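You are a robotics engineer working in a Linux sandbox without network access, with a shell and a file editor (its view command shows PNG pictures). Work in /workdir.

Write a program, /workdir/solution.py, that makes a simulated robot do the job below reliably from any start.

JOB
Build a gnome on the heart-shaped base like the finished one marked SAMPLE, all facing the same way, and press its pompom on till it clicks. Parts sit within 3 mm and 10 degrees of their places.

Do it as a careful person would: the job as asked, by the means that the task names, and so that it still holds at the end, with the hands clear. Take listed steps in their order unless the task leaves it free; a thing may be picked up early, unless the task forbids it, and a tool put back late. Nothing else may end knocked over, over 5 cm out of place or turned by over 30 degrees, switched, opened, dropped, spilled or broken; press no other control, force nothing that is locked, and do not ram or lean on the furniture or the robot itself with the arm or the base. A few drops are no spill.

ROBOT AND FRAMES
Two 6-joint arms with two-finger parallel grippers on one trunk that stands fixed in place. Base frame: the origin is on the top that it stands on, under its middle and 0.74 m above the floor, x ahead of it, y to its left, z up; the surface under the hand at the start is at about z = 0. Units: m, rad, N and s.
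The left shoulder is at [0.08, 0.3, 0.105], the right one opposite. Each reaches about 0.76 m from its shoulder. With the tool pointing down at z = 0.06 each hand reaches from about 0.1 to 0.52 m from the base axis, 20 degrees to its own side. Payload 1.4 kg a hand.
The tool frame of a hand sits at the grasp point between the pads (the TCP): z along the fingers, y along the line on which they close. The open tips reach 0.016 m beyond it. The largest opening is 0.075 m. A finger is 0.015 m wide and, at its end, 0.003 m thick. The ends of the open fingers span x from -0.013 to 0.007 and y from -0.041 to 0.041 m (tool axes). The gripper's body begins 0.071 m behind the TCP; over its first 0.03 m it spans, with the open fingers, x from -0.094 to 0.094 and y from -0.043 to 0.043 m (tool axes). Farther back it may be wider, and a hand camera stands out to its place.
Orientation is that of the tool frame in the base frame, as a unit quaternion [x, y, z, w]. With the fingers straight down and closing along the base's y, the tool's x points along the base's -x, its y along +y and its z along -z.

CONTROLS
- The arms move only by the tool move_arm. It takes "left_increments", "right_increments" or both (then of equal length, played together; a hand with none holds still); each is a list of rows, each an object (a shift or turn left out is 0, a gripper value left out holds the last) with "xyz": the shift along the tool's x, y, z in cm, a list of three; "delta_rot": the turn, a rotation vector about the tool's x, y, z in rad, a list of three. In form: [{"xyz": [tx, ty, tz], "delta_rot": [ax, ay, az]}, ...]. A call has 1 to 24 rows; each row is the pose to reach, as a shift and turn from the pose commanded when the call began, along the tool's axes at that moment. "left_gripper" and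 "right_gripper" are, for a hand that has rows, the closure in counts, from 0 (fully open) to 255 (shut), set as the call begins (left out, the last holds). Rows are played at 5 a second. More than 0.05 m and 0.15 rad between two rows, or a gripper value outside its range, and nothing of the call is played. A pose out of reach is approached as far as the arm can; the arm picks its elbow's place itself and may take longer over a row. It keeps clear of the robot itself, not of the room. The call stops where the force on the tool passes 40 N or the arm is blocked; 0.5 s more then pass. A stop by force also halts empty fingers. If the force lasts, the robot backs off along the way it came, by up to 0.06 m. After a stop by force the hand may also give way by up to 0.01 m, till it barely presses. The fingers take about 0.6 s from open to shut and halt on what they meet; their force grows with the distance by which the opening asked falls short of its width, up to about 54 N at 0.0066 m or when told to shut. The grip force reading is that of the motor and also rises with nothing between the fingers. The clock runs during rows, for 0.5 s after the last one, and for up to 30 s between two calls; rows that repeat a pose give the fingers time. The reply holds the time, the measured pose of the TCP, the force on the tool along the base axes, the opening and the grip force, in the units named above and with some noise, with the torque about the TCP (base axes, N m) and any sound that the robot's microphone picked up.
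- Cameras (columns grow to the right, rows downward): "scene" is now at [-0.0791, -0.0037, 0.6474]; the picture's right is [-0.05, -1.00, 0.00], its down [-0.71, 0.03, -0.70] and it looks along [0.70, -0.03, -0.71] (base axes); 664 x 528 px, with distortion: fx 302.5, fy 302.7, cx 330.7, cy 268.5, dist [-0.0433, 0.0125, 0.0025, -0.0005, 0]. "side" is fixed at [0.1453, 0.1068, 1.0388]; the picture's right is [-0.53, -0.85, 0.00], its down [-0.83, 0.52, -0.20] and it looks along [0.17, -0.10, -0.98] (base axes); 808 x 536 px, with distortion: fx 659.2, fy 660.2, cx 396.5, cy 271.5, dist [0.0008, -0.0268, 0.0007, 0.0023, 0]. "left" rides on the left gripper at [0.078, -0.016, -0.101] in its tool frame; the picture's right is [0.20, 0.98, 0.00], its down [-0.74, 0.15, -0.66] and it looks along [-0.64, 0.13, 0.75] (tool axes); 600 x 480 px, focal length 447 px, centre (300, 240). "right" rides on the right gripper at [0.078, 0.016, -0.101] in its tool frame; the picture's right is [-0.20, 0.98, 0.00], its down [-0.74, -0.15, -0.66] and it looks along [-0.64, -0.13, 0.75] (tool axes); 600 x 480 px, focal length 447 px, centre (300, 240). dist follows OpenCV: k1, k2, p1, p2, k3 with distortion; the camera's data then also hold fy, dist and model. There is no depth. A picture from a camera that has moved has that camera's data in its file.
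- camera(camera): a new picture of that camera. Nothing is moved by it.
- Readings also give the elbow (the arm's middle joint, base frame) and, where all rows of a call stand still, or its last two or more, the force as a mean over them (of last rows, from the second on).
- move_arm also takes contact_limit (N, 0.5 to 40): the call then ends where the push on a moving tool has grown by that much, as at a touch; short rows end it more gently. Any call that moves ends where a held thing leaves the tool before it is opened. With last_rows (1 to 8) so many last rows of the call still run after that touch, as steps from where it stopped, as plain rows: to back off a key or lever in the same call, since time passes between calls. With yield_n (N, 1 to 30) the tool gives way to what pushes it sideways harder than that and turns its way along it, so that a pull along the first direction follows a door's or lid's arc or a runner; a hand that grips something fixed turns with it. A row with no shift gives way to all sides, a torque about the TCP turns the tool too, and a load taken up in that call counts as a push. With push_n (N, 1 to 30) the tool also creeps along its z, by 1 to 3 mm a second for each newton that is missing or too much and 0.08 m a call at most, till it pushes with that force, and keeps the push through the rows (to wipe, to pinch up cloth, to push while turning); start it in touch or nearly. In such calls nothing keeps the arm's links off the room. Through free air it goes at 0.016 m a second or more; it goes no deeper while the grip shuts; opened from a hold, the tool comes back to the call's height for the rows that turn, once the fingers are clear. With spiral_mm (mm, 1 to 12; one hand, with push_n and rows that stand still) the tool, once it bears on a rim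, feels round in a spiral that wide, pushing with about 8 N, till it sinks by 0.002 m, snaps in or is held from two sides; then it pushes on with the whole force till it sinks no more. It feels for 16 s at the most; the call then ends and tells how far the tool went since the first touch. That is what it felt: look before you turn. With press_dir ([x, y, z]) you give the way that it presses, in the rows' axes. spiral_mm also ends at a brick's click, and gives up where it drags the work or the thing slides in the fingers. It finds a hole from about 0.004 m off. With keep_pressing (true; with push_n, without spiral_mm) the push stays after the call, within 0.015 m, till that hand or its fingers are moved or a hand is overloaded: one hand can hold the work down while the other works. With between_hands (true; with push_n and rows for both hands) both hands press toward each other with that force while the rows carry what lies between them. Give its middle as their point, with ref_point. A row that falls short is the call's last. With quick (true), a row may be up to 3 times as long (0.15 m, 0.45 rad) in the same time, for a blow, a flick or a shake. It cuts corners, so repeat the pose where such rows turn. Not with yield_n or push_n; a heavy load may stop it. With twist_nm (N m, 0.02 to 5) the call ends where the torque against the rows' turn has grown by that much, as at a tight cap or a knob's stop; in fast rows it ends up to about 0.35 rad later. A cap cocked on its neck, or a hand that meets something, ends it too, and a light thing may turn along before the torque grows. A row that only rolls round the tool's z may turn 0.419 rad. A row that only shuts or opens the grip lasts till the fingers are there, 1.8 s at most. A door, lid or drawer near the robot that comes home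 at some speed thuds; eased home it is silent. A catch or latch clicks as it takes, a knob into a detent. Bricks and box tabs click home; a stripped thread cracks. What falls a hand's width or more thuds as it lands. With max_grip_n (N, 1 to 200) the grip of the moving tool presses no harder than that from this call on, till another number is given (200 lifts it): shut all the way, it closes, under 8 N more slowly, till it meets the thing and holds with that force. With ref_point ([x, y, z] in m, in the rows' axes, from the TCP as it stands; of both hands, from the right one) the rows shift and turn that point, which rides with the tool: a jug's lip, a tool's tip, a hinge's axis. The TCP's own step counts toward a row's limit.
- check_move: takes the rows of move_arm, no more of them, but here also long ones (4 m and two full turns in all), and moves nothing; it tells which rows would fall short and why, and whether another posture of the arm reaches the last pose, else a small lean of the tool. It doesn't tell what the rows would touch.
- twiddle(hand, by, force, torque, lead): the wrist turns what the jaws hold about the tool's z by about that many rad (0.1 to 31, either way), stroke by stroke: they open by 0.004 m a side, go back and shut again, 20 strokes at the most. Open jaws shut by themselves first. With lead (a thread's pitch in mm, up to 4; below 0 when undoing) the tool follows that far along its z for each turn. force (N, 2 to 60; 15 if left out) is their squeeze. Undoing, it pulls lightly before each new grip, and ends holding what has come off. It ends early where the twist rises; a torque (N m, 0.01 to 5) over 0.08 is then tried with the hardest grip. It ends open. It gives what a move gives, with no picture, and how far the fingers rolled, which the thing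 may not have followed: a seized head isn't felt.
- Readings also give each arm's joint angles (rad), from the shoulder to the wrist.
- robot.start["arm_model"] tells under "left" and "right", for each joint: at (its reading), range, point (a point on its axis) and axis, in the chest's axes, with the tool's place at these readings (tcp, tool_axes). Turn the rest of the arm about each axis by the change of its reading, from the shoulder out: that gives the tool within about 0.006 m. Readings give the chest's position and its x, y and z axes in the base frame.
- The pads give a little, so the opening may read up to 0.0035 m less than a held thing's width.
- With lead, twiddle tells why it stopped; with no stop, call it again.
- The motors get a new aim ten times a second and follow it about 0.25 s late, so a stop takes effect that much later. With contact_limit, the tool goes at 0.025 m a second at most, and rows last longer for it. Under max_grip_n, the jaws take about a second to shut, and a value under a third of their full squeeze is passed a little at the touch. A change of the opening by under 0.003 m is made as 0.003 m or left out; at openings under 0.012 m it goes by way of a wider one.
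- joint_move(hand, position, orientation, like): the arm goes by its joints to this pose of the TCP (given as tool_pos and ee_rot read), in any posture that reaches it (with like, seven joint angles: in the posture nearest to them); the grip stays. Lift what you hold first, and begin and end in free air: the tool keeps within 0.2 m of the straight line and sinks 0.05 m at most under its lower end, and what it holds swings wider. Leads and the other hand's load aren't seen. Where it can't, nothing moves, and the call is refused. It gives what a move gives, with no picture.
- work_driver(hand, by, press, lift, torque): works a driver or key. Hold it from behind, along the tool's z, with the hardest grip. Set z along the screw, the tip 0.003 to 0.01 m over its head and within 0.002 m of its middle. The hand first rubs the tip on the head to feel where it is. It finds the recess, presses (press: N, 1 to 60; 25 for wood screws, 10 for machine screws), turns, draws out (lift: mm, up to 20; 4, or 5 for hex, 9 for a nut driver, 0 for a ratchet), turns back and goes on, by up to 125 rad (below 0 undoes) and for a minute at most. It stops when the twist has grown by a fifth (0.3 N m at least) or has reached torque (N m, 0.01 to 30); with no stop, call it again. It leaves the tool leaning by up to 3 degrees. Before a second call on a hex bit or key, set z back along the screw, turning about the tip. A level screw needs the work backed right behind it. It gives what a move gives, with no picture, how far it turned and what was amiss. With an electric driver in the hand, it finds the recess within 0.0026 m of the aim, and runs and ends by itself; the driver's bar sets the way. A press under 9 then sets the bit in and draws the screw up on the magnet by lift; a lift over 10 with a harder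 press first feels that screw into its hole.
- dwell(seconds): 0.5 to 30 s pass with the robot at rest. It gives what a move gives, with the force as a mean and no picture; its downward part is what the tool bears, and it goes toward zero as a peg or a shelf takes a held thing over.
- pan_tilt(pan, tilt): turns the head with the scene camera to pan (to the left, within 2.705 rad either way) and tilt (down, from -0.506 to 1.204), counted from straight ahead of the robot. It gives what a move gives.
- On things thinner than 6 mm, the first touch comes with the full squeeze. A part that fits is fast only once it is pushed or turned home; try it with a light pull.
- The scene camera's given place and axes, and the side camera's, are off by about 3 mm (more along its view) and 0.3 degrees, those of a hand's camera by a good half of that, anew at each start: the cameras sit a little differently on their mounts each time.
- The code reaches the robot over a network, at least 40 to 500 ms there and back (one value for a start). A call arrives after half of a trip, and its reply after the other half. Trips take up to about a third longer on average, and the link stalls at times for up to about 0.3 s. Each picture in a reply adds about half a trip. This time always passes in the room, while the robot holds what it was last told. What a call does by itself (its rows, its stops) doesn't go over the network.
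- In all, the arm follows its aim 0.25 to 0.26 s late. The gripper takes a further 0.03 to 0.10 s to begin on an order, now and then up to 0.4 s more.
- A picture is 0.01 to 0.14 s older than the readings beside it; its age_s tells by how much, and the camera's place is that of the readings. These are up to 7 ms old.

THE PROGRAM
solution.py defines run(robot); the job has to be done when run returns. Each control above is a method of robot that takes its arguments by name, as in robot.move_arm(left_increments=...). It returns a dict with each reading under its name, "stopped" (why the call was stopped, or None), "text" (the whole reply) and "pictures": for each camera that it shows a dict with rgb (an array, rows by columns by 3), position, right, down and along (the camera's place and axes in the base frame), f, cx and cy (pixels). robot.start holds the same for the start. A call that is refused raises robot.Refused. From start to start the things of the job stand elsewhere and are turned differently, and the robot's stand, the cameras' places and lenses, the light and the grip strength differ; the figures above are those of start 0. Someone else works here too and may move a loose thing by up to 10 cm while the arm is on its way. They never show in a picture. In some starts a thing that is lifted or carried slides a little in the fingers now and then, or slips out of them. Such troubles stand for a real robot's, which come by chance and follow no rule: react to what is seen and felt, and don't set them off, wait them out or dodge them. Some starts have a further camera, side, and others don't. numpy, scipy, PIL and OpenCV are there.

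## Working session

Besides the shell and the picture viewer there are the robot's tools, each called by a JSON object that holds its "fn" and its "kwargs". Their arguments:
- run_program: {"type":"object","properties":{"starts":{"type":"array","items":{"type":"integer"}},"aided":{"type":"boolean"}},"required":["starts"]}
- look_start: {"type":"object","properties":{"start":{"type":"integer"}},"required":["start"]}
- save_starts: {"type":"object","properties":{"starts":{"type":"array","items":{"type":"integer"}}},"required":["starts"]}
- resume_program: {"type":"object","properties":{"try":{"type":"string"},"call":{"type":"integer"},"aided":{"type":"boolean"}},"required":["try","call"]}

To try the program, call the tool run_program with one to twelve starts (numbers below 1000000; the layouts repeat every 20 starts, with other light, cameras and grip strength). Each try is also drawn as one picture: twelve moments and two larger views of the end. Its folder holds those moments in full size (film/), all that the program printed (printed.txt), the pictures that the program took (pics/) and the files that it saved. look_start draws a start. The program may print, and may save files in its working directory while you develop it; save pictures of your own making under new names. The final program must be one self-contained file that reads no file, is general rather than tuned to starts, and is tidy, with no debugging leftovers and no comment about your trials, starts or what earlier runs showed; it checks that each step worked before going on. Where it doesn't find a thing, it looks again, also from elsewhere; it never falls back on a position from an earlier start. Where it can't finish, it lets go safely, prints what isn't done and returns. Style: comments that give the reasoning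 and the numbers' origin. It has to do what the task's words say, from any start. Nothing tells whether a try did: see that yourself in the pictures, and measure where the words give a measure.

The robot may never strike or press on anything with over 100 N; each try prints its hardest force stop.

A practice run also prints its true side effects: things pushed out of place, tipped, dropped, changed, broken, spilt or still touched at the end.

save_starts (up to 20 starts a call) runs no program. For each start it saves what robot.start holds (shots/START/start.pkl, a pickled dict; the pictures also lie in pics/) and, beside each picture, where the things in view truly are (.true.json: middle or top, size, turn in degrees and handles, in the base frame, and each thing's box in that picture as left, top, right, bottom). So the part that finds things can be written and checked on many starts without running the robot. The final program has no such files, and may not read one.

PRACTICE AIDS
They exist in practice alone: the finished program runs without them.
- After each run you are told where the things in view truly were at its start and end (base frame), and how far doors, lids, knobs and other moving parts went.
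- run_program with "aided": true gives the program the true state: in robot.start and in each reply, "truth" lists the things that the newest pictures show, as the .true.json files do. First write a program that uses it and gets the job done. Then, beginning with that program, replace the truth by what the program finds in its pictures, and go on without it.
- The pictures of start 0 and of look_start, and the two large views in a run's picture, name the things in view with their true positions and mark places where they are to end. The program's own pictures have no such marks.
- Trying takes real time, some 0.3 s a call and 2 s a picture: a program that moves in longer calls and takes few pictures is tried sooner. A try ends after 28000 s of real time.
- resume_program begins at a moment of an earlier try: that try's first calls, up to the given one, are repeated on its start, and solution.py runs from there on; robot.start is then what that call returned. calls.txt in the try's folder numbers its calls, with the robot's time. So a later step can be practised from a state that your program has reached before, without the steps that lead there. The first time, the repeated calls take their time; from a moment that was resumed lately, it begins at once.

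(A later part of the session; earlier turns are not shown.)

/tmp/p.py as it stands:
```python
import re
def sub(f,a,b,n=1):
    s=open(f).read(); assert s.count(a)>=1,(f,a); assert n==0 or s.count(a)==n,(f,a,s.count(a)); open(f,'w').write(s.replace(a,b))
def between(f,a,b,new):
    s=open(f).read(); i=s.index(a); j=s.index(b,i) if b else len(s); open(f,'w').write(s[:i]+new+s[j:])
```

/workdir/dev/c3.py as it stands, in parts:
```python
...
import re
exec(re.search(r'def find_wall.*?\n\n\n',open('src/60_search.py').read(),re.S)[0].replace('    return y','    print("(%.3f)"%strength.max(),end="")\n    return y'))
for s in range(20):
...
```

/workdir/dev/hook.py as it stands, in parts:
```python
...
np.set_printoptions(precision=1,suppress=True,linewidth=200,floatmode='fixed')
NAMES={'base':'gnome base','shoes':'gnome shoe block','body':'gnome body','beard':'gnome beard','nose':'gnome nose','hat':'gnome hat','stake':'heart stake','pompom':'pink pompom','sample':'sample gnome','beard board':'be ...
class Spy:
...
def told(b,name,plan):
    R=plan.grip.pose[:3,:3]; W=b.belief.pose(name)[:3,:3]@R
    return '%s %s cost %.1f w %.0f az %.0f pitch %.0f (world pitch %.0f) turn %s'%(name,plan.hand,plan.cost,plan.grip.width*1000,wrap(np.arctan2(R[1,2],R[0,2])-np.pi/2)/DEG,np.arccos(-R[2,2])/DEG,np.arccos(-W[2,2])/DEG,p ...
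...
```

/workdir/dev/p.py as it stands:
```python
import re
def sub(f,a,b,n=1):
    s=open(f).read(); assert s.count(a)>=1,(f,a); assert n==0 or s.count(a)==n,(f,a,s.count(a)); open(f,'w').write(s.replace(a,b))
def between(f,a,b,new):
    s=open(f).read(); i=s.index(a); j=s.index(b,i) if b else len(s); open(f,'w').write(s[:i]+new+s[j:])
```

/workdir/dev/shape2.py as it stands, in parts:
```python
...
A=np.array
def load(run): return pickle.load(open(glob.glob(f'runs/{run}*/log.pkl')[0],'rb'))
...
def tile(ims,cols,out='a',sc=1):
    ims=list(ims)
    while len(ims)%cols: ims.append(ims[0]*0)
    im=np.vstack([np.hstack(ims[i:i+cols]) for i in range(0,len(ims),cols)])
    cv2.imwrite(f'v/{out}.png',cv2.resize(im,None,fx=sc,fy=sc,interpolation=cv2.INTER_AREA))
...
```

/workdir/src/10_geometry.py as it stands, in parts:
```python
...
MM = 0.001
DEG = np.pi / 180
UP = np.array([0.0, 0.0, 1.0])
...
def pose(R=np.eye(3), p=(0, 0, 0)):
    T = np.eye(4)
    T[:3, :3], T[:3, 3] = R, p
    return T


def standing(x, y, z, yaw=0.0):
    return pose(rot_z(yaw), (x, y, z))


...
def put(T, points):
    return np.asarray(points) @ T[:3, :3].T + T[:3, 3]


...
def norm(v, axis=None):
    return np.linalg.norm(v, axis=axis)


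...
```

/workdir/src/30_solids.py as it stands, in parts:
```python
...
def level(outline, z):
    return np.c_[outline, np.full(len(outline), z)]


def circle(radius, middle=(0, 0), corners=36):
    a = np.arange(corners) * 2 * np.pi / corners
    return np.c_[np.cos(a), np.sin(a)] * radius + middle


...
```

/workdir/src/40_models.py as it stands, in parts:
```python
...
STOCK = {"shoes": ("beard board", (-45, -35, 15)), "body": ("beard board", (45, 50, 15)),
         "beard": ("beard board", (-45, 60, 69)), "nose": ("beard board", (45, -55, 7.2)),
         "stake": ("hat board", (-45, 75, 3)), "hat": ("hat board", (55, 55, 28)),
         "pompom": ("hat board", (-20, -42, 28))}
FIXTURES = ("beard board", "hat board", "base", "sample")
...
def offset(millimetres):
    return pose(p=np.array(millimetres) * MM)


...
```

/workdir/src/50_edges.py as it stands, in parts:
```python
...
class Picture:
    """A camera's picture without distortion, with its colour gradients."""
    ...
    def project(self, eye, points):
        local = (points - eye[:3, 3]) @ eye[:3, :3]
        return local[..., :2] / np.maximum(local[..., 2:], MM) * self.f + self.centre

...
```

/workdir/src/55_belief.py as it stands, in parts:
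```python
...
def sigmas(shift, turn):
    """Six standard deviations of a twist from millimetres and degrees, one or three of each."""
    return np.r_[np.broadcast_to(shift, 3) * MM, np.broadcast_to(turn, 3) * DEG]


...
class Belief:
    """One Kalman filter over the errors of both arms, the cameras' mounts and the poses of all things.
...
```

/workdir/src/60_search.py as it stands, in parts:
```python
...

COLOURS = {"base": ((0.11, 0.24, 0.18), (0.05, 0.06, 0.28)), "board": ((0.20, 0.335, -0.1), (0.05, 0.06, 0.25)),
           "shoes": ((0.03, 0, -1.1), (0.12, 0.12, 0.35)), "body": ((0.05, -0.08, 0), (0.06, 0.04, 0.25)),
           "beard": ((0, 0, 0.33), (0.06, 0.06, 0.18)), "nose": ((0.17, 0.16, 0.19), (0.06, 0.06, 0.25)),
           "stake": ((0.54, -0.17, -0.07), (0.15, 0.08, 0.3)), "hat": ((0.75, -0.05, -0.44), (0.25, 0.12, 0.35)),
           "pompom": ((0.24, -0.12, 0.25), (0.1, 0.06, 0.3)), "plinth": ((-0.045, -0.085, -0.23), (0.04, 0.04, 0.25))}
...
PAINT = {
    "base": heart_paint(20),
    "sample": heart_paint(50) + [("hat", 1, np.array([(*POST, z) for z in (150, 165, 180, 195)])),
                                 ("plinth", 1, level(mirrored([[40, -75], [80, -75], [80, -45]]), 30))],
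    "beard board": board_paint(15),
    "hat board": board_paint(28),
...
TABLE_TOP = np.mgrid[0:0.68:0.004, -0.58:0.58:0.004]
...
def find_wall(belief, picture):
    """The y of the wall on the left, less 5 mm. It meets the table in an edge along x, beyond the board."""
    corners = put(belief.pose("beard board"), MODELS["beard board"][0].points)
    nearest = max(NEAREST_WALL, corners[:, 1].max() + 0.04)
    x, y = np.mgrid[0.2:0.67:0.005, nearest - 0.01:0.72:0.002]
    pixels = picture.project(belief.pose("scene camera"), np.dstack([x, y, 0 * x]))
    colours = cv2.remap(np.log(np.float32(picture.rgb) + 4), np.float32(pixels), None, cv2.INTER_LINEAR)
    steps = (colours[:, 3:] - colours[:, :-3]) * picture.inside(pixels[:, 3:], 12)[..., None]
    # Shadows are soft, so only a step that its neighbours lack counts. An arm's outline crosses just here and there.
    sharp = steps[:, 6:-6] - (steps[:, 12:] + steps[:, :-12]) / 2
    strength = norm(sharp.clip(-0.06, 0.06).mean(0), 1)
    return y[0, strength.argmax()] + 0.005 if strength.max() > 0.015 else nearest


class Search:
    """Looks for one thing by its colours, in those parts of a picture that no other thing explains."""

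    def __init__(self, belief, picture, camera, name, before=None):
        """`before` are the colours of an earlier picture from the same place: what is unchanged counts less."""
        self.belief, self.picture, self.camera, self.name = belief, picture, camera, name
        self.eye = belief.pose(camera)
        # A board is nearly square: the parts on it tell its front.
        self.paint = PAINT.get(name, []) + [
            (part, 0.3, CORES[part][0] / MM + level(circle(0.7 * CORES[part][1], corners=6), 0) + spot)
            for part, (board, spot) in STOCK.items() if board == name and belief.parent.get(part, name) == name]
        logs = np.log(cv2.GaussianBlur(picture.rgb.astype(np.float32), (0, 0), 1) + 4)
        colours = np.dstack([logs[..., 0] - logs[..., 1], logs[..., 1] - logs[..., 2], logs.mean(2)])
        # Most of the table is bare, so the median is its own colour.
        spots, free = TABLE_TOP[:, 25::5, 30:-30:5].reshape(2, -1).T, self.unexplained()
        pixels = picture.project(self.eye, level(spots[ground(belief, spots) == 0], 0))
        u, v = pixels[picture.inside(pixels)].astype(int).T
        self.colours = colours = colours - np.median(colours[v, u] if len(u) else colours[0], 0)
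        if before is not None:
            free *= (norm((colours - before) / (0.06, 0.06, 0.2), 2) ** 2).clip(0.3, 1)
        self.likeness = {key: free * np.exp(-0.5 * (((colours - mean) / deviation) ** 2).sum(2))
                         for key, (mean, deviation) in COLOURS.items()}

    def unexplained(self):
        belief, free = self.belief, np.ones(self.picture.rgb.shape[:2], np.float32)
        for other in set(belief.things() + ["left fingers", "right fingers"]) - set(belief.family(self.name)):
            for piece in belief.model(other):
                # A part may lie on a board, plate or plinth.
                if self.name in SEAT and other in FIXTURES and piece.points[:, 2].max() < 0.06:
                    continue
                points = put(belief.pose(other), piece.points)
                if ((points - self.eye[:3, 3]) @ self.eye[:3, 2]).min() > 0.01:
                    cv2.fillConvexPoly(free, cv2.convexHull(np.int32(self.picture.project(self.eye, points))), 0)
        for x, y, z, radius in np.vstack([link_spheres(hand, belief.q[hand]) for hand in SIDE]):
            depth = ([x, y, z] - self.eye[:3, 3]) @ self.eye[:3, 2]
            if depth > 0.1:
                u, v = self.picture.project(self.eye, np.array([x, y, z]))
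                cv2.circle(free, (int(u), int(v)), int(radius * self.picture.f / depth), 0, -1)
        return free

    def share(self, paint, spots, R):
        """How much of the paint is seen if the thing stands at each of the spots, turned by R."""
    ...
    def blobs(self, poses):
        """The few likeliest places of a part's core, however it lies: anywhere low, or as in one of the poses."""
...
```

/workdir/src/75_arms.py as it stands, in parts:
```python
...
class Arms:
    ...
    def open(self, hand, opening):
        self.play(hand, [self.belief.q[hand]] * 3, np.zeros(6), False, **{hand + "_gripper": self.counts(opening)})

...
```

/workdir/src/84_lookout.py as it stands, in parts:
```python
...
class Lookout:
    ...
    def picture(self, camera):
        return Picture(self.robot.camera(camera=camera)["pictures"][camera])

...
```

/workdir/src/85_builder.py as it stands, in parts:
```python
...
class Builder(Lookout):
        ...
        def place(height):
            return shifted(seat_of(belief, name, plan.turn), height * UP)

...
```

```bash
cd /workdir; cat src/50_edges.py; cat src/65_fallen.py
```

```text
# ---------------------------------------------------------------- edges in pictures

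class Picture:
    """A camera's picture without distortion, with its colour gradients."""

    def __init__(self, data):
        self.f = data["f"]
        self.centre = np.array([data["cx"], data["cy"]]) - 0.5
        self.rgb = np.ascontiguousarray(data["rgb"])
        if data.get("dist") is not None:
            lens, square = (np.array([[self.f, 0, self.centre[0]], [0, fy, self.centre[1]], [0, 0, 1]])
                            for fy in (data["fy"], self.f))
            self.rgb = cv2.undistort(self.rgb, lens, np.array(data["dist"]), None, square)
        self.size = np.array(self.rgb.shape[1::-1])
        u, _, v = np.linalg.svd(np.c_[data["right"], data["down"], data["along"]])
        self.told = pose(u @ v, data["position"])
        self.tied = set()

    @cached_property
    def gradients(self):
        # The root brings out edges between dark things, such as shoes and fingers.
        smooth = cv2.GaussianBlur(np.sqrt(self.rgb.astype(np.float32) / 255 + 0.01), (0, 0), 0.7)
        return cv2.Sobel(smooth, -1, 1, 0, scale=1 / 8), cv2.Sobel(smooth, -1, 0, 1, scale=1 / 8)

    @cached_property
    def halved(self):
        (cx, cy), axes = (self.centre + 0.5) / 2, dict(zip(("right", "down", "along", "position"), self.told[:3].T))
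        rgb = cv2.resize(self.rgb, None, fx=0.5, fy=0.5, interpolation=cv2.INTER_AREA)
        return Picture(dict(axes, rgb=rgb, f=self.f / 2, cx=cx, cy=cy))

    def project(self, eye, points):
        local = (points - eye[:3, 3]) @ eye[:3, :3]
        return local[..., :2] / np.maximum(local[..., 2:], MM) * self.f + self.centre

    def inside(self, pixels, border=4):
        return np.all((pixels > border) & (pixels < self.size - 1 - border), -1)

    def slope(self, eye, points, normals):
        """Pixels that each point's image moves along its normal, per metre of each axis."""
        local = (points - eye[:3, 3]) @ eye[:3, :3]
        along = -(normals * local[:, :2]).sum(1) / local[:, 2]
        return np.c_[normals, along] * (self.f / local[:, 2:]) @ eye[:3, :3].T

    @cached_property
    def nearness(self):
        """For 12 directions, a map that falls from 1 with the distance to an edge facing that way."""
        gx, gy = self.gradients
        xx, yy, xy = (gx * gx).sum(2), (gy * gy).sum(2), (gx * gy).sum(2)
        angle, strength = 0.5 * np.arctan2(2 * xy, xx - yy), np.sqrt(np.hypot(xx - yy, 2 * xy))
        y, x = np.indices(angle.shape, np.float32)
        ridge = strength > 0.012
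        for sign in (1, -1):
            ridge &= strength >= cv2.remap(strength, x + sign * np.cos(angle), y + sign * np.sin(angle), cv2.INTER_LINEAR)
        others = [np.uint8(~ridge | (abs(np.cos(angle - k * np.pi / 12)) < 0.955)) for k in range(12)]
        return [np.exp(-cv2.distanceTransform(other, cv2.DIST_L2, 3).clip(0, 60) / 2.5) for other in others]

    def slide(self, pixels, normals, reach):
        """Mean nearness of an outline to edges, for every shift up to `reach` pixels."""
        facing = np.round(np.arctan2(normals[:, 1], normals[:, 0]) * 12 / np.pi).astype(int) % 12
        # Beyond the border the outline gets what it would get by chance.
        padded = {k: np.pad(self.nearness[k], reach, constant_values=0.2) for k in set(facing)}
        width = 2 * reach + 1
        total = np.zeros((width, width), np.float32)
        for (u, v), k in zip(np.round(pixels).astype(int), facing):
            total += padded[k][v:v + width, u:u + width]
        return total / len(pixels)

    def probe(self, pixels, normals, spread):
        """Offset along each normal to the likeliest edge within `spread` pixels, and trust in it (0 to 1)."""
        reach = np.ceil(2.5 * spread + 1)
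        steps = np.arange(-reach, reach + 0.1, 0.5)
        tangents = normals @ [[0, -1], [1, 0]]
        gx = gy = 0
        for aside in (-1.5, 0, 1.5):
            grid = np.float32((pixels + aside * tangents)[:, None] + steps[:, None] * normals[:, None])
            gx = gx + cv2.remap(self.gradients[0], grid, None, cv2.INTER_LINEAR) / 3
            gy = gy + cv2.remap(self.gradients[1], grid, None, cv2.INTER_LINEAR) / 3
        across, along = (norm(gx * d[:, 0, None, None] + gy * d[:, 1, None, None], 2) for d in (normals, tangents))
        before, peak, after = across[:, :-2], across[:, 1:-1], across[:, 2:]
        is_edge = (peak > before) & (peak >= after) & (along[:, 1:-1] < 0.5 * peak)
        offset = is_edge * (steps[1:-1] + 0.25 * (after - before) / np.maximum(2 * peak - before - after, 1e-9))
        # 0.015 a pixel is some three times the gradient of the cameras' grain.
        trust = (is_edge * peak ** 2 / (peak ** 2 + 0.015 ** 2) * np.sqrt(peak / (across.max(1)[:, None] + 1e-9))
                 * np.exp(-0.5 * (offset / spread) ** 2))
        best = np.arange(len(pixels)), trust.argmax(1)
        return offset[best], trust[best]


def hidden(points, eye, screens):
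    """Which points the screens, each (model, pose, margin), hide from the eye."""
    covered = np.zeros(len(points), bool)
    for model, T, margin in screens:
        back = inv(T)
        local, local_eye = put(back, points), put(back, eye[:3, 3])
        for piece in model:
            covered |= piece.hides(local, local_eye, margin)
    return covered


def outline(picture, eye, model, T, screens=(), spacing=3.0):
    """Points on the visible edges of a model: in the room, in the picture, and their outward normals there."""
    local_eye = put(inv(T), eye[:3, 3])
    found = [np.zeros((0, 10))]
    for index, piece in enumerate(model):
        a, b = piece.edges(local_eye) if piece.drawn else ((), ())
        if len(a):
            lengths = norm(picture.project(eye, put(T, a)) - picture.project(eye, put(T, b)), 1).clip(0, 1500)
            ends = np.cumsum(lengths)
            marks = np.arange(spacing / 2, ends[-1], spacing)
            k = np.searchsorted(ends, marks)
            way = (b - a)[k]
            found.append(np.c_[a[k] + way * ((ends[k] - marks) / lengths[k])[:, None], way / norm(way, 1)[:, None],
                               np.tile(piece.middle, (len(k), 1)), np.full(len(k), index)])
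    found = np.vstack(found)
    points = put(T, found[:, :3])
    found = found[picture.inside(picture.project(eye, points)) & ((points - eye[:3, 3]) @ eye[:3, 2] > 0.02)]
    covered = hidden(put(T, found[:, :3]), eye, screens)
    # Seams between solids are no edges; marks lie on a solid and are lifted clear of it for this test.
    lifts = np.array([piece.normals[0] if isinstance(piece, Mark) else np.zeros(3) for piece in model])
    lifted = found[:, :3] + 0.3 * MM * lifts[found[:, 9].astype(int)]
    for index, piece in enumerate(model):
        covered |= piece.hides(lifted, local_eye, 0.1 * MM) & (found[:, 9] != index)
    found = found[~covered]
    pixels, ahead, middles = (picture.project(eye, put(T, p))
                              for p in (found[:, :3], found[:, :3] + 0.1 * MM * found[:, 3:6], found[:, 6:9]))
    normals = (ahead - pixels) @ [[0, 1], [-1, 0]]
    normals /= norm(normals, 1)[:, None] + 1e-12
    normals[(normals * (pixels - middles)).sum(1) < 0] *= -1
    return put(T, found[:, :3]), pixels, normals, found[:, 9].astype(int)


class Match:
    """Fit of a model's outline to a picture, given the covariance `doubt` of its twist from T.

    It yields the twist, its quality (mean trust in the outline's points: about 0.8 where
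    the thing is, 0.3 anywhere else) and what the picture alone tells, as normal equations.
    """

    def __init__(self, picture, eye, model, T, doubt, screens=(), guide=None):
        """Where the doubt is wide, `guide(doubt)` may give a first twist in place of the coarse search."""
        self.picture, self.eye, self.model, self.T, self.doubt, self.screens = picture, eye, model, T, doubt, screens
        self.twist, self.quality, self.count, self.surprise = np.zeros(6), 0.0, 0, 0.0
        points, pixels, normals, rates = self.trace(self.twist)
        self.in_view = len(points) >= 12
        if self.in_view:
            guesses, spread = [np.zeros(6)], np.sqrt((rates @ doubt * rates).sum(1).max())
            if guide and spread > 1.5:
                guesses = [guide(doubt)]
            elif spread > 1.5:
                # A picture of half the size halves the spread, and blurs the patterns on the parts.
                halve = spread > 9 and pixels.std(0).max() > 20 and picture.size[0] > 100
                if halve:
                    guesses.append(Match(picture.halved, eye, model, T, doubt, screens).twist)
                if not halve or spread < 30:
                    guesses += self.guesses(points, normals, rates)
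            self.twist = max((self.refine(guess, (3.5, 2.5, 1.7)) for guess in guesses), key=lambda fit: fit[0])[1]
            self.twist = self.refine(self.twist, (1.4, 1.1, 1.0))[1]

    def trace(self, twist):
        T = nudged(self.T, twist)
        size = max(norm(piece.points - piece.middle, 1).max() for piece in self.model)
        spacing = np.clip(size * self.picture.f / norm(T[:3, 3] - self.eye[:3, 3]) / 20, 1.5, 5)
        points, pixels, normals, _ = outline(self.picture, self.eye, self.model, T, self.screens, spacing)
        slope = self.picture.slope(self.eye, points, normals)
        return points, pixels, normals, np.c_[slope, np.cross(points - T[:3, 3], slope)]

    def guesses(self, points, normals, rates):
        """The few best twists of a coarse search: slides across the picture, at several turns and distances."""
        picture, eye, middle = self.picture, self.eye, points.mean(0)
        slope = picture.slope(eye, np.array([middle, middle]), np.eye(2))
        drift = np.c_[slope, np.cross(middle - self.T[:3, 3], slope)]
        scatter = drift @ self.doubt @ drift.T + 0.5 * np.eye(2)
        weight = np.linalg.inv(scatter)
        follow = self.doubt @ drift.T @ weight
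        variances, ways = np.linalg.eigh(self.doubt - follow @ drift @ self.doubt)
        root = ways * np.sqrt(variances.clip(0))
        _, sizes, modes = np.linalg.svd(rates @ root / np.sqrt(len(rates)), full_matrices=False)
        # Steps of 2.5 pixels along the two modes that deform the outline most, out to 2.5 sigma.
        steps = [np.arange(-n, n + 1) * 2.5 / max(n, 1) for n in np.minimum(sizes[:2], (7, 2)).astype(int)]
        reach = int(min(3 * np.sqrt(scatter.diagonal().max()) + 2, 110))
        shifts = np.indices((2 * reach + 1,) * 2)[::-1].reshape(2, -1).T - reach
        penalty = (shifts @ weight * shifts).sum(1)
        found = []
        for amounts in product(*steps):
            twist = root @ modes[:2].T @ amounts
            pixels = picture.project(eye, put(nudged(self.T, twist) @ inv(self.T), points))
            inside = picture.inside(pixels)
            if inside.sum() >= 8:
                score = picture.slide(pixels[inside], normals[inside], reach).ravel()
                score = score - 0.008 * (penalty + np.dot(amounts, amounts))
                found.append((score.max(), twist + follow @ shifts[score.argmax()]))
        return [twist for _, twist in sorted(found, key=lambda guess: -guess[0])[:3]]

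    def solve(self, doubt):
        """The likeliest twist under a given doubt, and its squared size in sigmas."""
        pull = np.linalg.solve(np.eye(6) + self.information @ doubt, self.evidence)
        return doubt @ pull, pull @ doubt @ pull

    def refine(self, twist, spreads):
        for spread in spreads:
            points, pixels, normals, rates = self.trace(twist)
            self.count = len(points)
            if self.count < 12:
                self.quality = 0.0
                return -np.inf, twist
            offsets, trust = self.picture.probe(pixels, normals, spread)
            self.quality = trust.mean()
            weights = trust / max(1, 0.7 * spread) ** 2
            offsets = offsets + rates @ twist
            # Blur and shading move all edges outward or inward alike, by some 0.3 pixels: that is left free.
            common, total = weights @ rates, weights.sum() + 1 / 0.3 ** 2
            self.information = rates.T @ (rates * weights[:, None]) - np.outer(common, common) / total
            self.evidence = rates.T @ (weights * offsets) - common * (weights @ offsets) / total
            twist, self.surprise = self.solve(self.doubt)
        return self.quality - 0.004 * self.surprise, twist


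# ---------------------------------------------------------------- fallen parts

View = namedtuple("View", "picture eye screens")
# By so much a spin must lead. A hole or peg that shows gives 10 or more, the shading of a ball up to 2.5.
SURE = 6


def ways_to_lie(name):
    """Turns of a part to try: on each of its hull's larger faces, and leaning any way."""
    if name in ROUND:
        return [pointing(z) for z in ([UP] if name in BALL_HEIGHT else [UP, -UP, *directions(400)])]
    hull = ConvexHull(surface(name)[:, :3])
    ups = -hull.equations[:, :3]
    a, b, c = hull.points[hull.simplices].transpose(1, 0, 2)
    areas, faces = (ups @ ups.T > np.cos(4 * DEG)) @ norm(np.cross(b - a, c - a), 1), []
    for up in ups[np.argsort(-areas)]:
        if len(faces) < 10 and all(up @ other < np.cos(12 * DEG) for other in faces):
            faces.append(up)
    return [rot_z(yaw * DEG) @ pointing(up).T
            for ups, step in ((faces, 8), (directions(100), 18)) for up in ups for yaw in range(0, 360, step)]


def rough_fit(model, T, views):
    """The best score of a model's outline in all views at once, within 25 mm on the level, and the pose for it."""
    shifts = level(np.mgrid[-25:26, -25:26].reshape(2, -1).T * MM, 0)
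    total, count = np.zeros(len(shifts)), 10
    for picture, eye, screens in views:
        points, pixels, normals, _ = outline(picture.halved, eye, model, T)
        if len(points):
            moved = picture.halved.project(eye, points.mean(0) + shifts)
            u, v = np.round(moved - moved[len(shifts) // 2]).astype(int).clip(-38, 38).T + 38
            total, count = total + picture.halved.slide(pixels, normals, 38)[v, u] * len(points), count + len(points)
    return total.max() / count, shifted(T, shifts[total.argmax()])


def fine_fit(model, T, views):
    """Fit a model to one view after another, twice over. Gives the quality and the pose as each view has it."""
    for sigma in (sigmas(2.5, 7), sigmas(1.2, 3)):
        doubt, fits = np.diag(sigma ** 2), []
        for picture, eye, screens in views:
            # Each view is placed only as well as its arm is known.
            doubt = doubt + np.diag(sigmas(0.8, 0.3) ** 2)
            match = Match(picture, eye, model, T, doubt, screens)
            if match.count >= 12:
                T, doubt = nudged(T, match.twist), doubt @ np.linalg.inv(np.eye(6) + 0.1 * match.information @ doubt)
            fits.append((match.quality - 0.003 * match.surprise, match.count, T))
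    return sum(quality * count for quality, count, _ in fits) / (10 + sum(fit[1] for fit in fits)), [T for *_, T in fits]


def how_it_lies(belief, name, origin, spot, views, poses):
    """The best fine fit of a part whose core is on the line of sight from `origin` through `spot`.

    It may be in one of the given poses, or lie any way with its lowest point on something flat.
    """
    model, points, ray = PLAIN.get(name, MODELS[name]), surface(name)[:, :3], (spot - origin) / (spot - origin)[2]
    # The model's origin goes to its core, so that a turn in the fits doesn't shift it.
    core = pose(p=CORES[name][0])
    model, points = [piece.moved(inv(core)) for piece in model], points - core[:3, 3]
    if name in BALL_HEIGHT:
        points = model[0].points
    rough = []
    for height in np.unique(ground(belief, spot[:2] + np.vstack([circle(r, corners=12) for r in (0.015, 0.04)]))):
        for R in ways_to_lie(name):
            rough.append(rough_fit(model, pose(R, spot + ray * (height - (points @ R[2]).min() - spot[2])), views))
    starts = []
    for _, T in sorted(rough, key=lambda fit: -fit[0]):
        axes = [2] if name in ROUND else [0, 2]
        if len(starts) < 14 and all(abs(T - U)[:3, axes].max() > 0.25 or norm((T - U)[:3, 3]) > 0.012 for U in starts):
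            starts.append(T)
    starts += [T @ core for T in poses if norm((T @ core)[:2, 3] - spot[:2]) < 0.1]
    quality, fits = max((fine_fit(model, T, views) for T in starts), key=lambda fit: fit[0])
    return quality, [T @ inv(core) for T in fits]


def tell_points(name, T, view):
    """Pixels and normals of what a view would show of a part's hole, peg or lettering."""
    screens = [*view.screens, (PLAIN[name], T, -0.3 * MM)]
    return outline(view.picture, view.eye, TELLS[name], T, screens, 1.5)[1:3]


def spin_evidence(name, T, view):
    """For each spin of a part, the edges found where they should then be, less those missed."""
    evidence = []
    for spin in SPINS[name]:
        pixels, normals = tell_points(name, T @ spin, view)
        evidence.append((view.picture.probe(pixels, normals, 1.2)[1] - 0.3).sum() if len(pixels) else 0)
    return np.array(evidence)


def likeliest_spin(name, evidence):
    """The best spin, and by how much it beats all that are unlike it."""
    spins = np.array(SPINS[name])
    best = spins[evidence.argmax()]
    if name in BALL_HEIGHT:
        unlike = spins[:, :3, 2] @ best[:3, 2] < np.cos(25 * DEG)
    else:
        period = 2 * np.pi if name == "stake" else np.pi / 2
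        unlike = np.array([abs(wrap(yaw_of(spin) - yaw_of(best), period)) > 14 * DEG for spin in spins])
    return best, evidence.max() - evidence[unlike].max()
```

```bash
cd /workdir; cat > dev/t41.py <<'E'
exec(open('dev/shape2.py').read())
NM={'base':'gnome base','beard board':'beard board','hat board':'hat board'}
rows=[]
for s in sorted(int(d.split('/')[1]) for d in glob.glob('shots/*')):
    S=pickle.load(open(f'shots/{s}/start.pkl','rb')); p=Picture(S['pictures']['scene']); t={o['name']:o for o in json.load(open(f'shots/{s}/pics/000_scene.true.json'))['things']}
    o=t['gnome base']; T=standing(*o['centre'][:2],0,(o['yaw']+90-90)*DEG+0)
    def med(P,pic=p): u,v=np.round(pic.project(pic.told,P)).astype(int).clip(0,pic.size-1).T; return np.median(pic.rgb[v,u],0)
    base=med(level(circle(.035,o['centre'][:2],20),.02)); tab=med(level(TABLE_TOP[:,25::5,30:-30:5].reshape(2,-1).T,0))
    hs=[np.percentile(S['pictures'][h]['rgb'].reshape(-1,3),[50],0)[0] for h in('left','right')]
    rows.append((s,base,tab,hs))
rows.sort(key=lambda r:-r[1].sum())
for r in rows[:14]+rows[-8:]: print(r[0],r[1].astype(int),r[2].astype(int),np.log(r[1]+4)@[[1,0,1/3],[-1,1,1/3],[0,-1,1/3]]-np.log(r[2]+4)@[[1,0,1/3],[-1,1,1/3],[0,-1,1/3]],A(r[3]).astype(int).ravel())
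tile([cv2.imread(f'shots/{r[0]}/pics/000_scene.png')[130:430,100:560] for r in rows[:6]+rows[-3:]],3)
E
python3 dev/t41.py
```

```text
37 [255 250 184] [192 181 162] [-0.038  0.196  0.239] [141 132 112 120  92  75]
82 [245 228 185] [165 164 158] [0.068 0.171 0.288] [136 129 115 158 151 144]
11 [254 227 174] [178 168 155] [0.052 0.184 0.253] [182 171 146 183 146 111]
93 [254 230 171] [190 178 160] [0.034 0.184 0.201] [137 124 104 153 133 121]
95 [251 224 168] [174 154 132] [-0.009  0.131  0.322] [177 153 124 181 136 104]
61 [255 221 166] [172 152 138] [0.018 0.188 0.312] [170 150 133 163 135 104]
84 [254 222 161] [187 170 152] [0.036 0.208 0.207] [145 133 113 172 154 122]
9 [252 215 166] [168 150 138] [0.043 0.174 0.311] [142 128 111 170 141 122]
81 [254 227 150] [178 153 124] [-0.037  0.201  0.307] [144 129 104 165 142 103]
83 [253 219 154] [169 154 127] [0.049 0.156 0.311] [163 142 113 146 124  95]
16 [248 217 157] [168 157 141] [0.067 0.209 0.269] [129 113  85 187 156 120]
98 [251 217 154] [176 161 137] [0.056 0.175 0.253] [151 129 102 147 125  97]
56 [246 213 156] [170 159 142] [0.076 0.194 0.249] [132 123 101 154 125  93]
50 [245 211 155] [166 154 139] [0.073 0.205 0.267] [131 126 105 120  93  75]
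14 [178 148 103] [124 110 100] [0.061 0.263 0.224] [132 114  98 165 148 131]
43 [181 148  95] [123 112  92] [0.103 0.243 0.227] [122 106  83 134 106  78]
85 [171 145 107] [124 112 101] [0.062 0.198 0.208] [163 142 120 151 139 106]
1 [173 141  97] [111  98  84] [0.079 0.218 0.309] [146 131 111 139 122  96]
87 [164 134  95] [119 107  95] [0.09  0.216 0.179] [151 140 126 150 126  91]
47 [160 133  93] [118 109 100] [0.111 0.258 0.139] [145 128 114 147 119  88]
12 [164 133  85] [124 108  91] [0.07  0.261 0.138] [137 116  91 165 136 100]
65 [156 126  88] [117 103  87] [0.085 0.184 0.162] [139 107  86 151 130  89]
```

View /workdir/v/a.png

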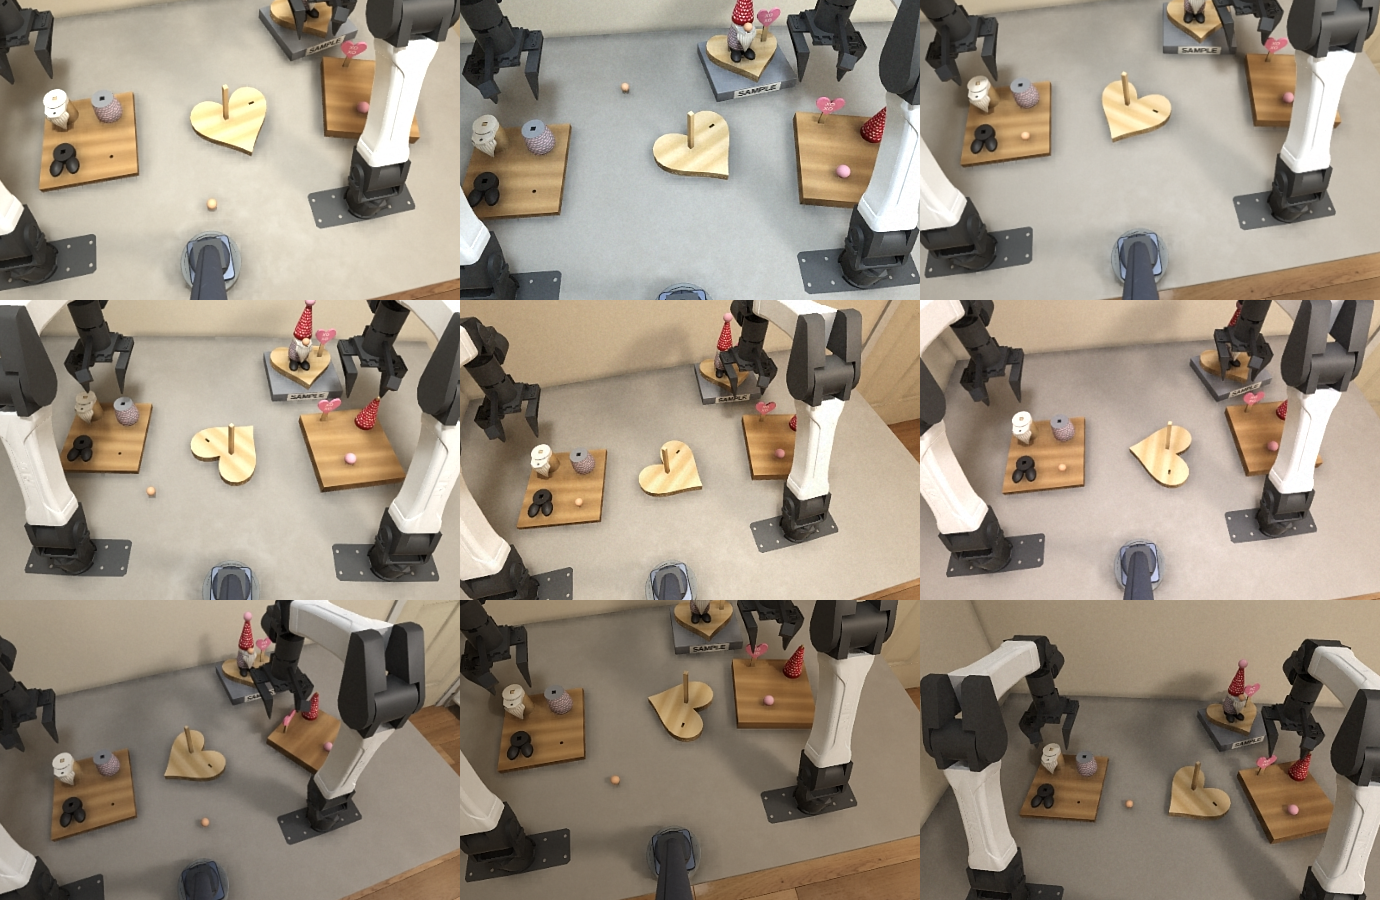

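```bash
cd /workdir; cat > /tmp/e.py <<'E'
exec(open('dev/p.py').read())
f='src/60_search.py'
sub(f,'def __init__(self, belief, picture, camera, name, before=None):','def __init__(self, belief, picture, camera, name, tolerance=1.0, before=None):')
sub(f,'''        logs = np.log(cv2.GaussianBlur(picture.rgb.astype(np.float32), (0, 0), 1) + 4)
''','''        rgb = cv2.GaussianBlur(picture.rgb.astype(np.float32), (0, 0), 1)
        logs = np.log(rgb + 4)
''')
between(f,'        self.likeness = {key','    def unexplained','''        # In bright light red and then green run into their limit of 255. A ratio that is too low then tells nothing.
        floor = np.where((rgb > 247) & (rgb[..., 2:] <= 247), 0, -np.inf)
        self.likeness = {key: free * np.exp(-0.5 * norm((colours - mean).clip(floor) / deviation / tolerance, 2) ** 2)
                         for key, (mean, deviation) in COLOURS.items()}

''')
E
python3 /tmp/e.py
cat > dev/t42.py <<'E'
exec(open('dev/shape2.py').read())
import sys
from multiprocessing import Pool
NM={'base':'gnome base','beard board':'beard board','hat board':'hat board','sample':'sample gnome','shoes':'gnome shoe block','body':'gnome body','beard':'gnome beard','nose':'gnome nose','hat':'gnome hat','stake':'heart stake','pompom':'pink pompom'}
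def one(s):
    S=pickle.load(open(f'shots/{s}/start.pkl','rb')); p=Picture(S['pictures']['scene']); t={o['name']:o for o in json.load(open(f'shots/{s}/pics/000_scene.true.json'))['things']}
    B=Belief(S); B.place('scene camera',None,p.told,sigmas(4,.35)); out={}
    Se=Search(B,p,'scene camera','base'); col={}
    for n in FIXTURES:
        if NM[n] in t:
            o=t[NM[n]]; T=standing(*o['centre'][:2],0,(o['yaw']+90)*DEG)
            if n=='base': T=T@pose(p=[0,-.0013,0])
            Se=Search(B,p,'scene camera',n); out[n]=Se.share(Se.paint,T[None,:3,3],T[:3,:3])[0]
            B.place(n,None,T,sigmas(1,1))
            if n=='base': u,v=np.round(p.project(p.told,put(T,PAINT['base'][0][2]*MM))).astype(int).T; col[n]=np.median(Se.colours[v,u],0)
    for n in('nose','pompom','body','shoes'):
        if NM[n] in t:
            c=A(t[NM[n]]['centre']); Se=Search(B,p,'scene camera',n); F=Se.blobs([]); d=[norm(p.project(p.told,f)-p.project(p.told,c)) for f in F]
            out[n]=next((k for k,x in enumerate(d) if x<12),9); u,v=np.round(p.project(p.told,c+.003*UP*(n=='nose'))).astype(int); col[n]=np.median(Se.colours[v-1:v+2,u-1:u+2].reshape(-1,3),0)
    return s,out,col
R=Pool(2).map(one,sorted(int(d.split('/')[1]) for d in glob.glob('shots/*')))
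for n in FIXTURES: print(n,sorted((round(float(o[n]),2),s) for s,o,_ in R if n in o)[:8],np.median([o[n] for s,o,_ in R if n in o]))
for n in('nose','pompom','body','shoes'): print(n,[(s,o[n]) for s,o,_ in R if o.get(n)])
for n in('base','nose'): C=A([c[n] for _,_,c in R if n in c]); print(n,np.percentile(C,[3,50,97],0).T.ravel(),COLOURS[n])
E
time python3 dev/t42.py
```

```text
beard board [(0.12, 86), (0.13, 6), (0.14, 2), (0.14, 9), (0.14, 46), (0.14, 62), (0.14, 66), (0.14, 93)] 0.20392515249031962
hat board [(0.02, 56), (0.05, 71), (0.06, 51), (0.07, 76), (0.07, 96), (0.08, 11), (0.08, 16), (0.08, 67)] 0.1927360881444508
base [(0.25, 66), (0.25, 95), (0.31, 65), (0.33, 50), (0.34, 10), (0.35, 15), (0.36, 48), (0.36, 57)] 0.39902024961437377
sample [(0.01, 3), (0.01, 63), (0.02, 43), (0.02, 83), (0.03, 97), (0.04, 17), (0.04, 77), (0.05, 1)] 0.2894130926398944
nose [(6, 2), (11, 1), (18, 2), (46, 9), (84, 2), (86, 2), (90, 1), (93, 1), (95, 1), (98, 9)]
pompom [(1, 2), (7, 9), (10, 9), (11, 2), (16, 1), (17, 9), (37, 9), (47, 9), (50, 9), (51, 1), (57, 9), (67, 9), (70, 9), (76, 1), (77, 9), (81, 1), (87, 9), (90, 9), (95, 2), (96, 9), (97, 9)]
body []
shoes [(0, 2), (1, 1), (2, 2), (3, 2), (4, 9), (5, 2), (6, 9), (7, 2), (8, 9), (9, 9), (10, 2), (11, 9), (12, 9), (13, 9), (14, 9), (15, 2), (16, 9), (17, 2), (18, 9), (19, 9), (37, 9), (40, 9), (41, 9), (42, 9), (43, 9), (44, 9), (45, 2), (46, 9), (47, 9), (48, 9), (49, 9), (50, 9), (51, 9), (52, 9), (53, 9), (54, 2), (55, 2), (56, 2), (57, 9), (58, 9), (59, 1), (60, 2), (61, 9), (62, 2), (63, 2), (64, 9), (65, 9), (66, 9), (67, 1), (68, 2), (69, 9), (70, 9), (71, 9), (72, 9), (73, 9), (74, 2), (75, 2), (76, 9), (77, 1), (78, 2), (79, 9), (80, 9), (81, 9), (82, 9), (83, 2), (84, 9), (85, 9), (86, 9), (88, 9), (89, 9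), (90, 9), (91, 2), (92, 9), (93, 9), (94, 9), (95, 1), (96, 1), (97, 2), (98, 9)]
base [0.026 0.096 0.119 0.185 0.221 0.261 0.1   0.216 0.303] ((0.11, 0.24, 0.18), (0.05, 0.06, 0.28))
nose [ 0.07   0.166  0.239  0.128  0.164  0.243 -0.082  0.204  0.358] ((0.17, 0.16, 0.19), (0.06, 0.06, 0.25))
real	1m7.647s
user	2m8.187s
sys	0m3.944s
```

```bash
cd /workdir; sed -i "s/(o\['yaw'\]+90)\*DEG/o['yaw']*DEG/; s/for n in('nose','pompom','body','shoes')/for n in('nose',)/g" dev/t42.py; python3 dev/t42.py
```

```text
beard board [(0.26, 73), (0.27, 79), (0.28, 93), (0.29, 13), (0.29, 53), (0.29, 82), (0.3, 8), (0.31, 19)] 0.5133195200013101
hat board [(0.1, 51), (0.12, 56), (0.12, 67), (0.13, 96), (0.15, 37), (0.16, 11), (0.16, 71), (0.16, 76)] 0.4109064950102903
base [(0.3, 95), (0.38, 48), (0.39, 49), (0.45, 73), (0.45, 97), (0.46, 67), (0.47, 57), (0.47, 79)] 0.574116191272806
sample [(0.09, 17), (0.11, 57), (0.11, 81), (0.11, 97), (0.12, 61), (0.12, 77), (0.13, 67), (0.15, 1)] 0.5230270392832193
nose [(6, 2), (18, 2), (46, 9), (81, 1), (84, 2), (86, 1), (95, 1), (98, 9)]
base [0.022 0.091 0.115 0.175 0.213 0.239 0.143 0.249 0.335] ((0.11, 0.24, 0.18), (0.05, 0.06, 0.28))
nose [ 0.07   0.167  0.24   0.128  0.164  0.243 -0.082  0.204  0.359] ((0.17, 0.16, 0.19), (0.06, 0.06, 0.25))
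```

```bash
cd /workdir; python3 - <<'E'
exec(open('dev/p.py').read())
f='dev/t42.py'
sub(f,"if n=='base': u,v=np.round(p.project(p.told,put(T,PAINT['base'][0][2]*MM))).astype(int).T; col[n]=np.median(Se.colours[v,u],0)","u,v=np.round(p.project(p.told,put(T,PAINT[n][0][2]*MM))).astype(int).clip(0,p.size-1).T; fr=Se.unexplained()[v,u]>0\n            if fr.mean()>.6: col[n]=np.median(Se.colours[v,u][fr],0)")
sub(f,"for n in('base','nose'): C=","for n in(*FIXTURES,'nose'): C=")
sub(f,",COLOURS[n])",",len(C))")
sub('src/60_search.py','"base": ((0.11, 0.24, 0.18), (0.05, 0.06, 0.28))','"base": ((0.1, 0.225, 0.2), (0.05, 0.06, 0.28))')
E
python3 dev/t42.py; python3 - <<'E'
exec(open('/workdir/dev/shape2.py').read())
tile([cv2.imread(f'shots/{s}/pics/000_scene.png')[130:430,100:560] for s in (46,98,6,18,73,79)],3)
E
```

```text
beard board [(0.26, 73), (0.27, 79), (0.28, 93), (0.29, 13), (0.29, 53), (0.29, 82), (0.3, 8), (0.31, 19)] 0.5133195200013101
hat board [(0.1, 51), (0.12, 56), (0.12, 67), (0.13, 96), (0.15, 37), (0.16, 11), (0.16, 71), (0.16, 76)] 0.4109064950102903
base [(0.37, 95), (0.47, 48), (0.5, 49), (0.52, 10), (0.52, 67), (0.54, 15), (0.54, 72), (0.55, 50)] 0.6149754730079876
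sample [(0.09, 17), (0.1, 81), (0.1, 97), (0.11, 57), (0.11, 77), (0.12, 61), (0.13, 67), (0.14, 1)] 0.5137394252451368
nose [(6, 2), (18, 2), (46, 9), (81, 1), (84, 2), (86, 1), (95, 1), (98, 9)]
beard board [ 0.18   0.2    0.217  0.297  0.323  0.36  -0.234 -0.168 -0.048] 80
hat board [ 0.198  0.223  0.261  0.296  0.339  0.378 -0.357 -0.192 -0.045] 43
base [0.022 0.091 0.115 0.175 0.213 0.239 0.143 0.249 0.335] 80
sample [ 0.103  0.126  0.136  0.056  0.193  0.229 -0.502 -0.193 -0.046] 60
nose [ 0.07   0.167  0.24   0.128  0.164  0.243 -0.082  0.204  0.359] 80
```

View /workdir/v/a.png

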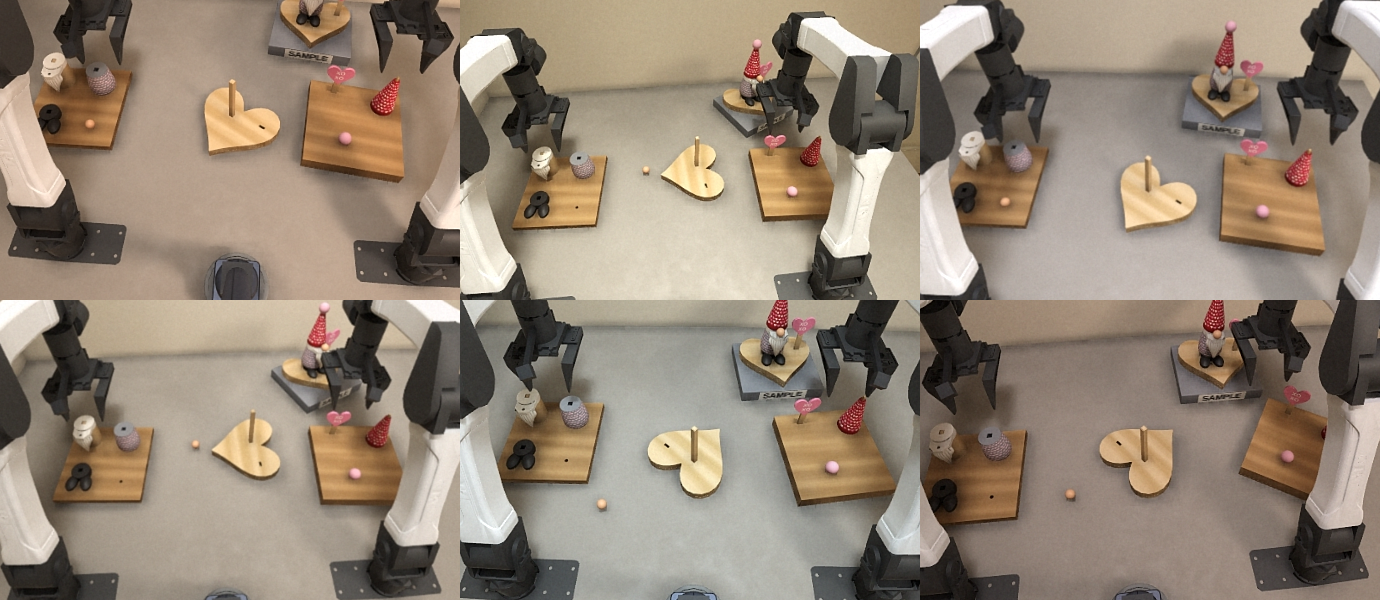

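```bash
cd /workdir; cat > /tmp/e.py <<'E'
exec(open('dev/p.py').read())
f='dev/t42.py'
sub(f,"    for n in('nose',):\n        if","    for part,(board,spot) in STOCK.items():\n        if part!='nose' and board in B.local: B.place(part,board,offset(spot),sigmas(1,1))\n    for n in('nose',):\n        if t[NM[n]]['centre'][2]<.016 and")
sub(f,"            out[n]=next(","            disc=level(circle(5,corners=8),0); paint=[(n,1,np.vstack([disc,.4*disc])),(n,-.7,3.5*disc)]; sc=Se.share(paint,A(F),p.told[:3,:3]); k=next((k for k,x in enumerate(d) if x<12),9)\n            if k or sc[0]<1.3*sc[1:].max(initial=0): print(s,k,np.round(sc,2),[np.round(f*1000).astype(int).tolist() for f in F],c)\n            out[n]=next(")
sub(f,"for n in FIXTURES: print","if 0: print")
E
python3 /tmp/e.py; python3 dev/t42.py | head -30
```

```text
5 0 [0.88 0.82 0.76] [[296, 88, 12], [280, -28, 32], [320, -152, 32]] [0.294 0.086 0.013]
9 0 [0.86 0.79 0.73] [[176, -32, 12], [332, 4, 32], [360, 48, 32]] [ 0.167 -0.036  0.013]
37 0 [0.87 0.81 0.79] [[108, -16, 12], [300, -156, 32], [240, -48, 32]] [ 0.105 -0.017  0.013]
40 0 [0.86 0.81 0.24] [[324, 124, 12], [364, -148, 32], [600, -188, 62]] [0.325 0.122 0.013]
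64 0 [0.87 0.86 0.8 ] [[212, -120, 12], [400, -136, 32], [356, -160, 32]] [ 0.214 -0.118  0.013]
80 0 [0.79 0.71 0.4 ] [[332, 120, 12], [368, -152, 32], [284, -64, 32]] [0.325 0.122 0.013]
82 0 [0.89 0.71 0.69] [[492, 100, 12], [256, -92, 32], [320, 16, 32]] [0.488 0.102 0.013]
83 0 [0.78 0.68 0.62] [[288, -148, 12], [368, 20, 32], [344, 60, 32]] [ 0.292 -0.146  0.013]
84 2 [0.92 0.86 0.79] [[404, -132, 32], [360, -156, 32], [216, -116, 12]] [ 0.214 -0.118  0.013]
16 0 [0.81 0.76 0.76] [[316, -8, 12], [280, -160, 32], [352, -192, 32]] [ 0.31  -0.012  0.013]
18 2 [0.89 0.83 0.8 ] [[356, 0, 32], [404, -112, 32], [388, 60, 12]] [0.379 0.059 0.013]
53 0 [0.88 0.82 0.72] [[196, 176, 12], [344, 20, 32], [292, -40, 32]] [0.196 0.176 0.013]
56 0 [0.91 0.8  0.78] [[308, -12, 12], [392, -172, 32], [348, -84, 32]] [ 0.31  -0.012  0.013]
69 0 [0.9  0.85 0.83] [[168, -36, 12], [324, 0, 32], [352, 44, 32]] [ 0.167 -0.036  0.013]
72 0 [0.91 0.84 0.8 ] [[172, 104, 12], [364, -108, 32], [352, -8, 32]] [0.175 0.1   0.013]
73 0 [0.87 0.71 0.65] [[196, 176, 12], [224, 12, 32], [292, 80, 32]] [0.196 0.176 0.013]
74 0 [0.84 0.75 0.66] [[200, 72, 12], [324, 84, 32], [320, 8, 32]] [0.204 0.07  0.013]
78 0 [0.86 0.78 0.73] [[376, 60, 12], [344, 4, 32], [308, -40, 32]] [0.379 0.059 0.013]
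93 0 [0.86 0.82 0.81] [[200, 176, 12], [576, -108, 62], [344, 24, 32]] [0.196 0.176 0.013]
97 0 [0.61 0.54 0.5 ] [[112, -16, 12], [216, -104, 32], [276, -20, 32]] [ 0.105 -0.017  0.013]
98 9 [0.86 0.81 0.78] [[392, -108, 32], [388, -32, 32], [352, -4, 32]] [0.379 0.059 0.013]
nose [(18, 2), (84, 2), (98, 9)]
beard board [ 0.18   0.2    0.217  0.297  0.323  0.36  -0.234 -0.168 -0.048] 80
hat board [ 0.198  0.223  0.261  0.296  0.339  0.378 -0.357 -0.192 -0.045] 43
base [0.022 0.091 0.115 0.175 0.213 0.239 0.143 0.249 0.335] 80
sample [ 0.103  0.126  0.136  0.056  0.193  0.229 -0.502 -0.193 -0.046] 60
nose [ 0.073  0.158  0.207  0.124  0.156  0.186 -0.052  0.225  0.364] 60
```

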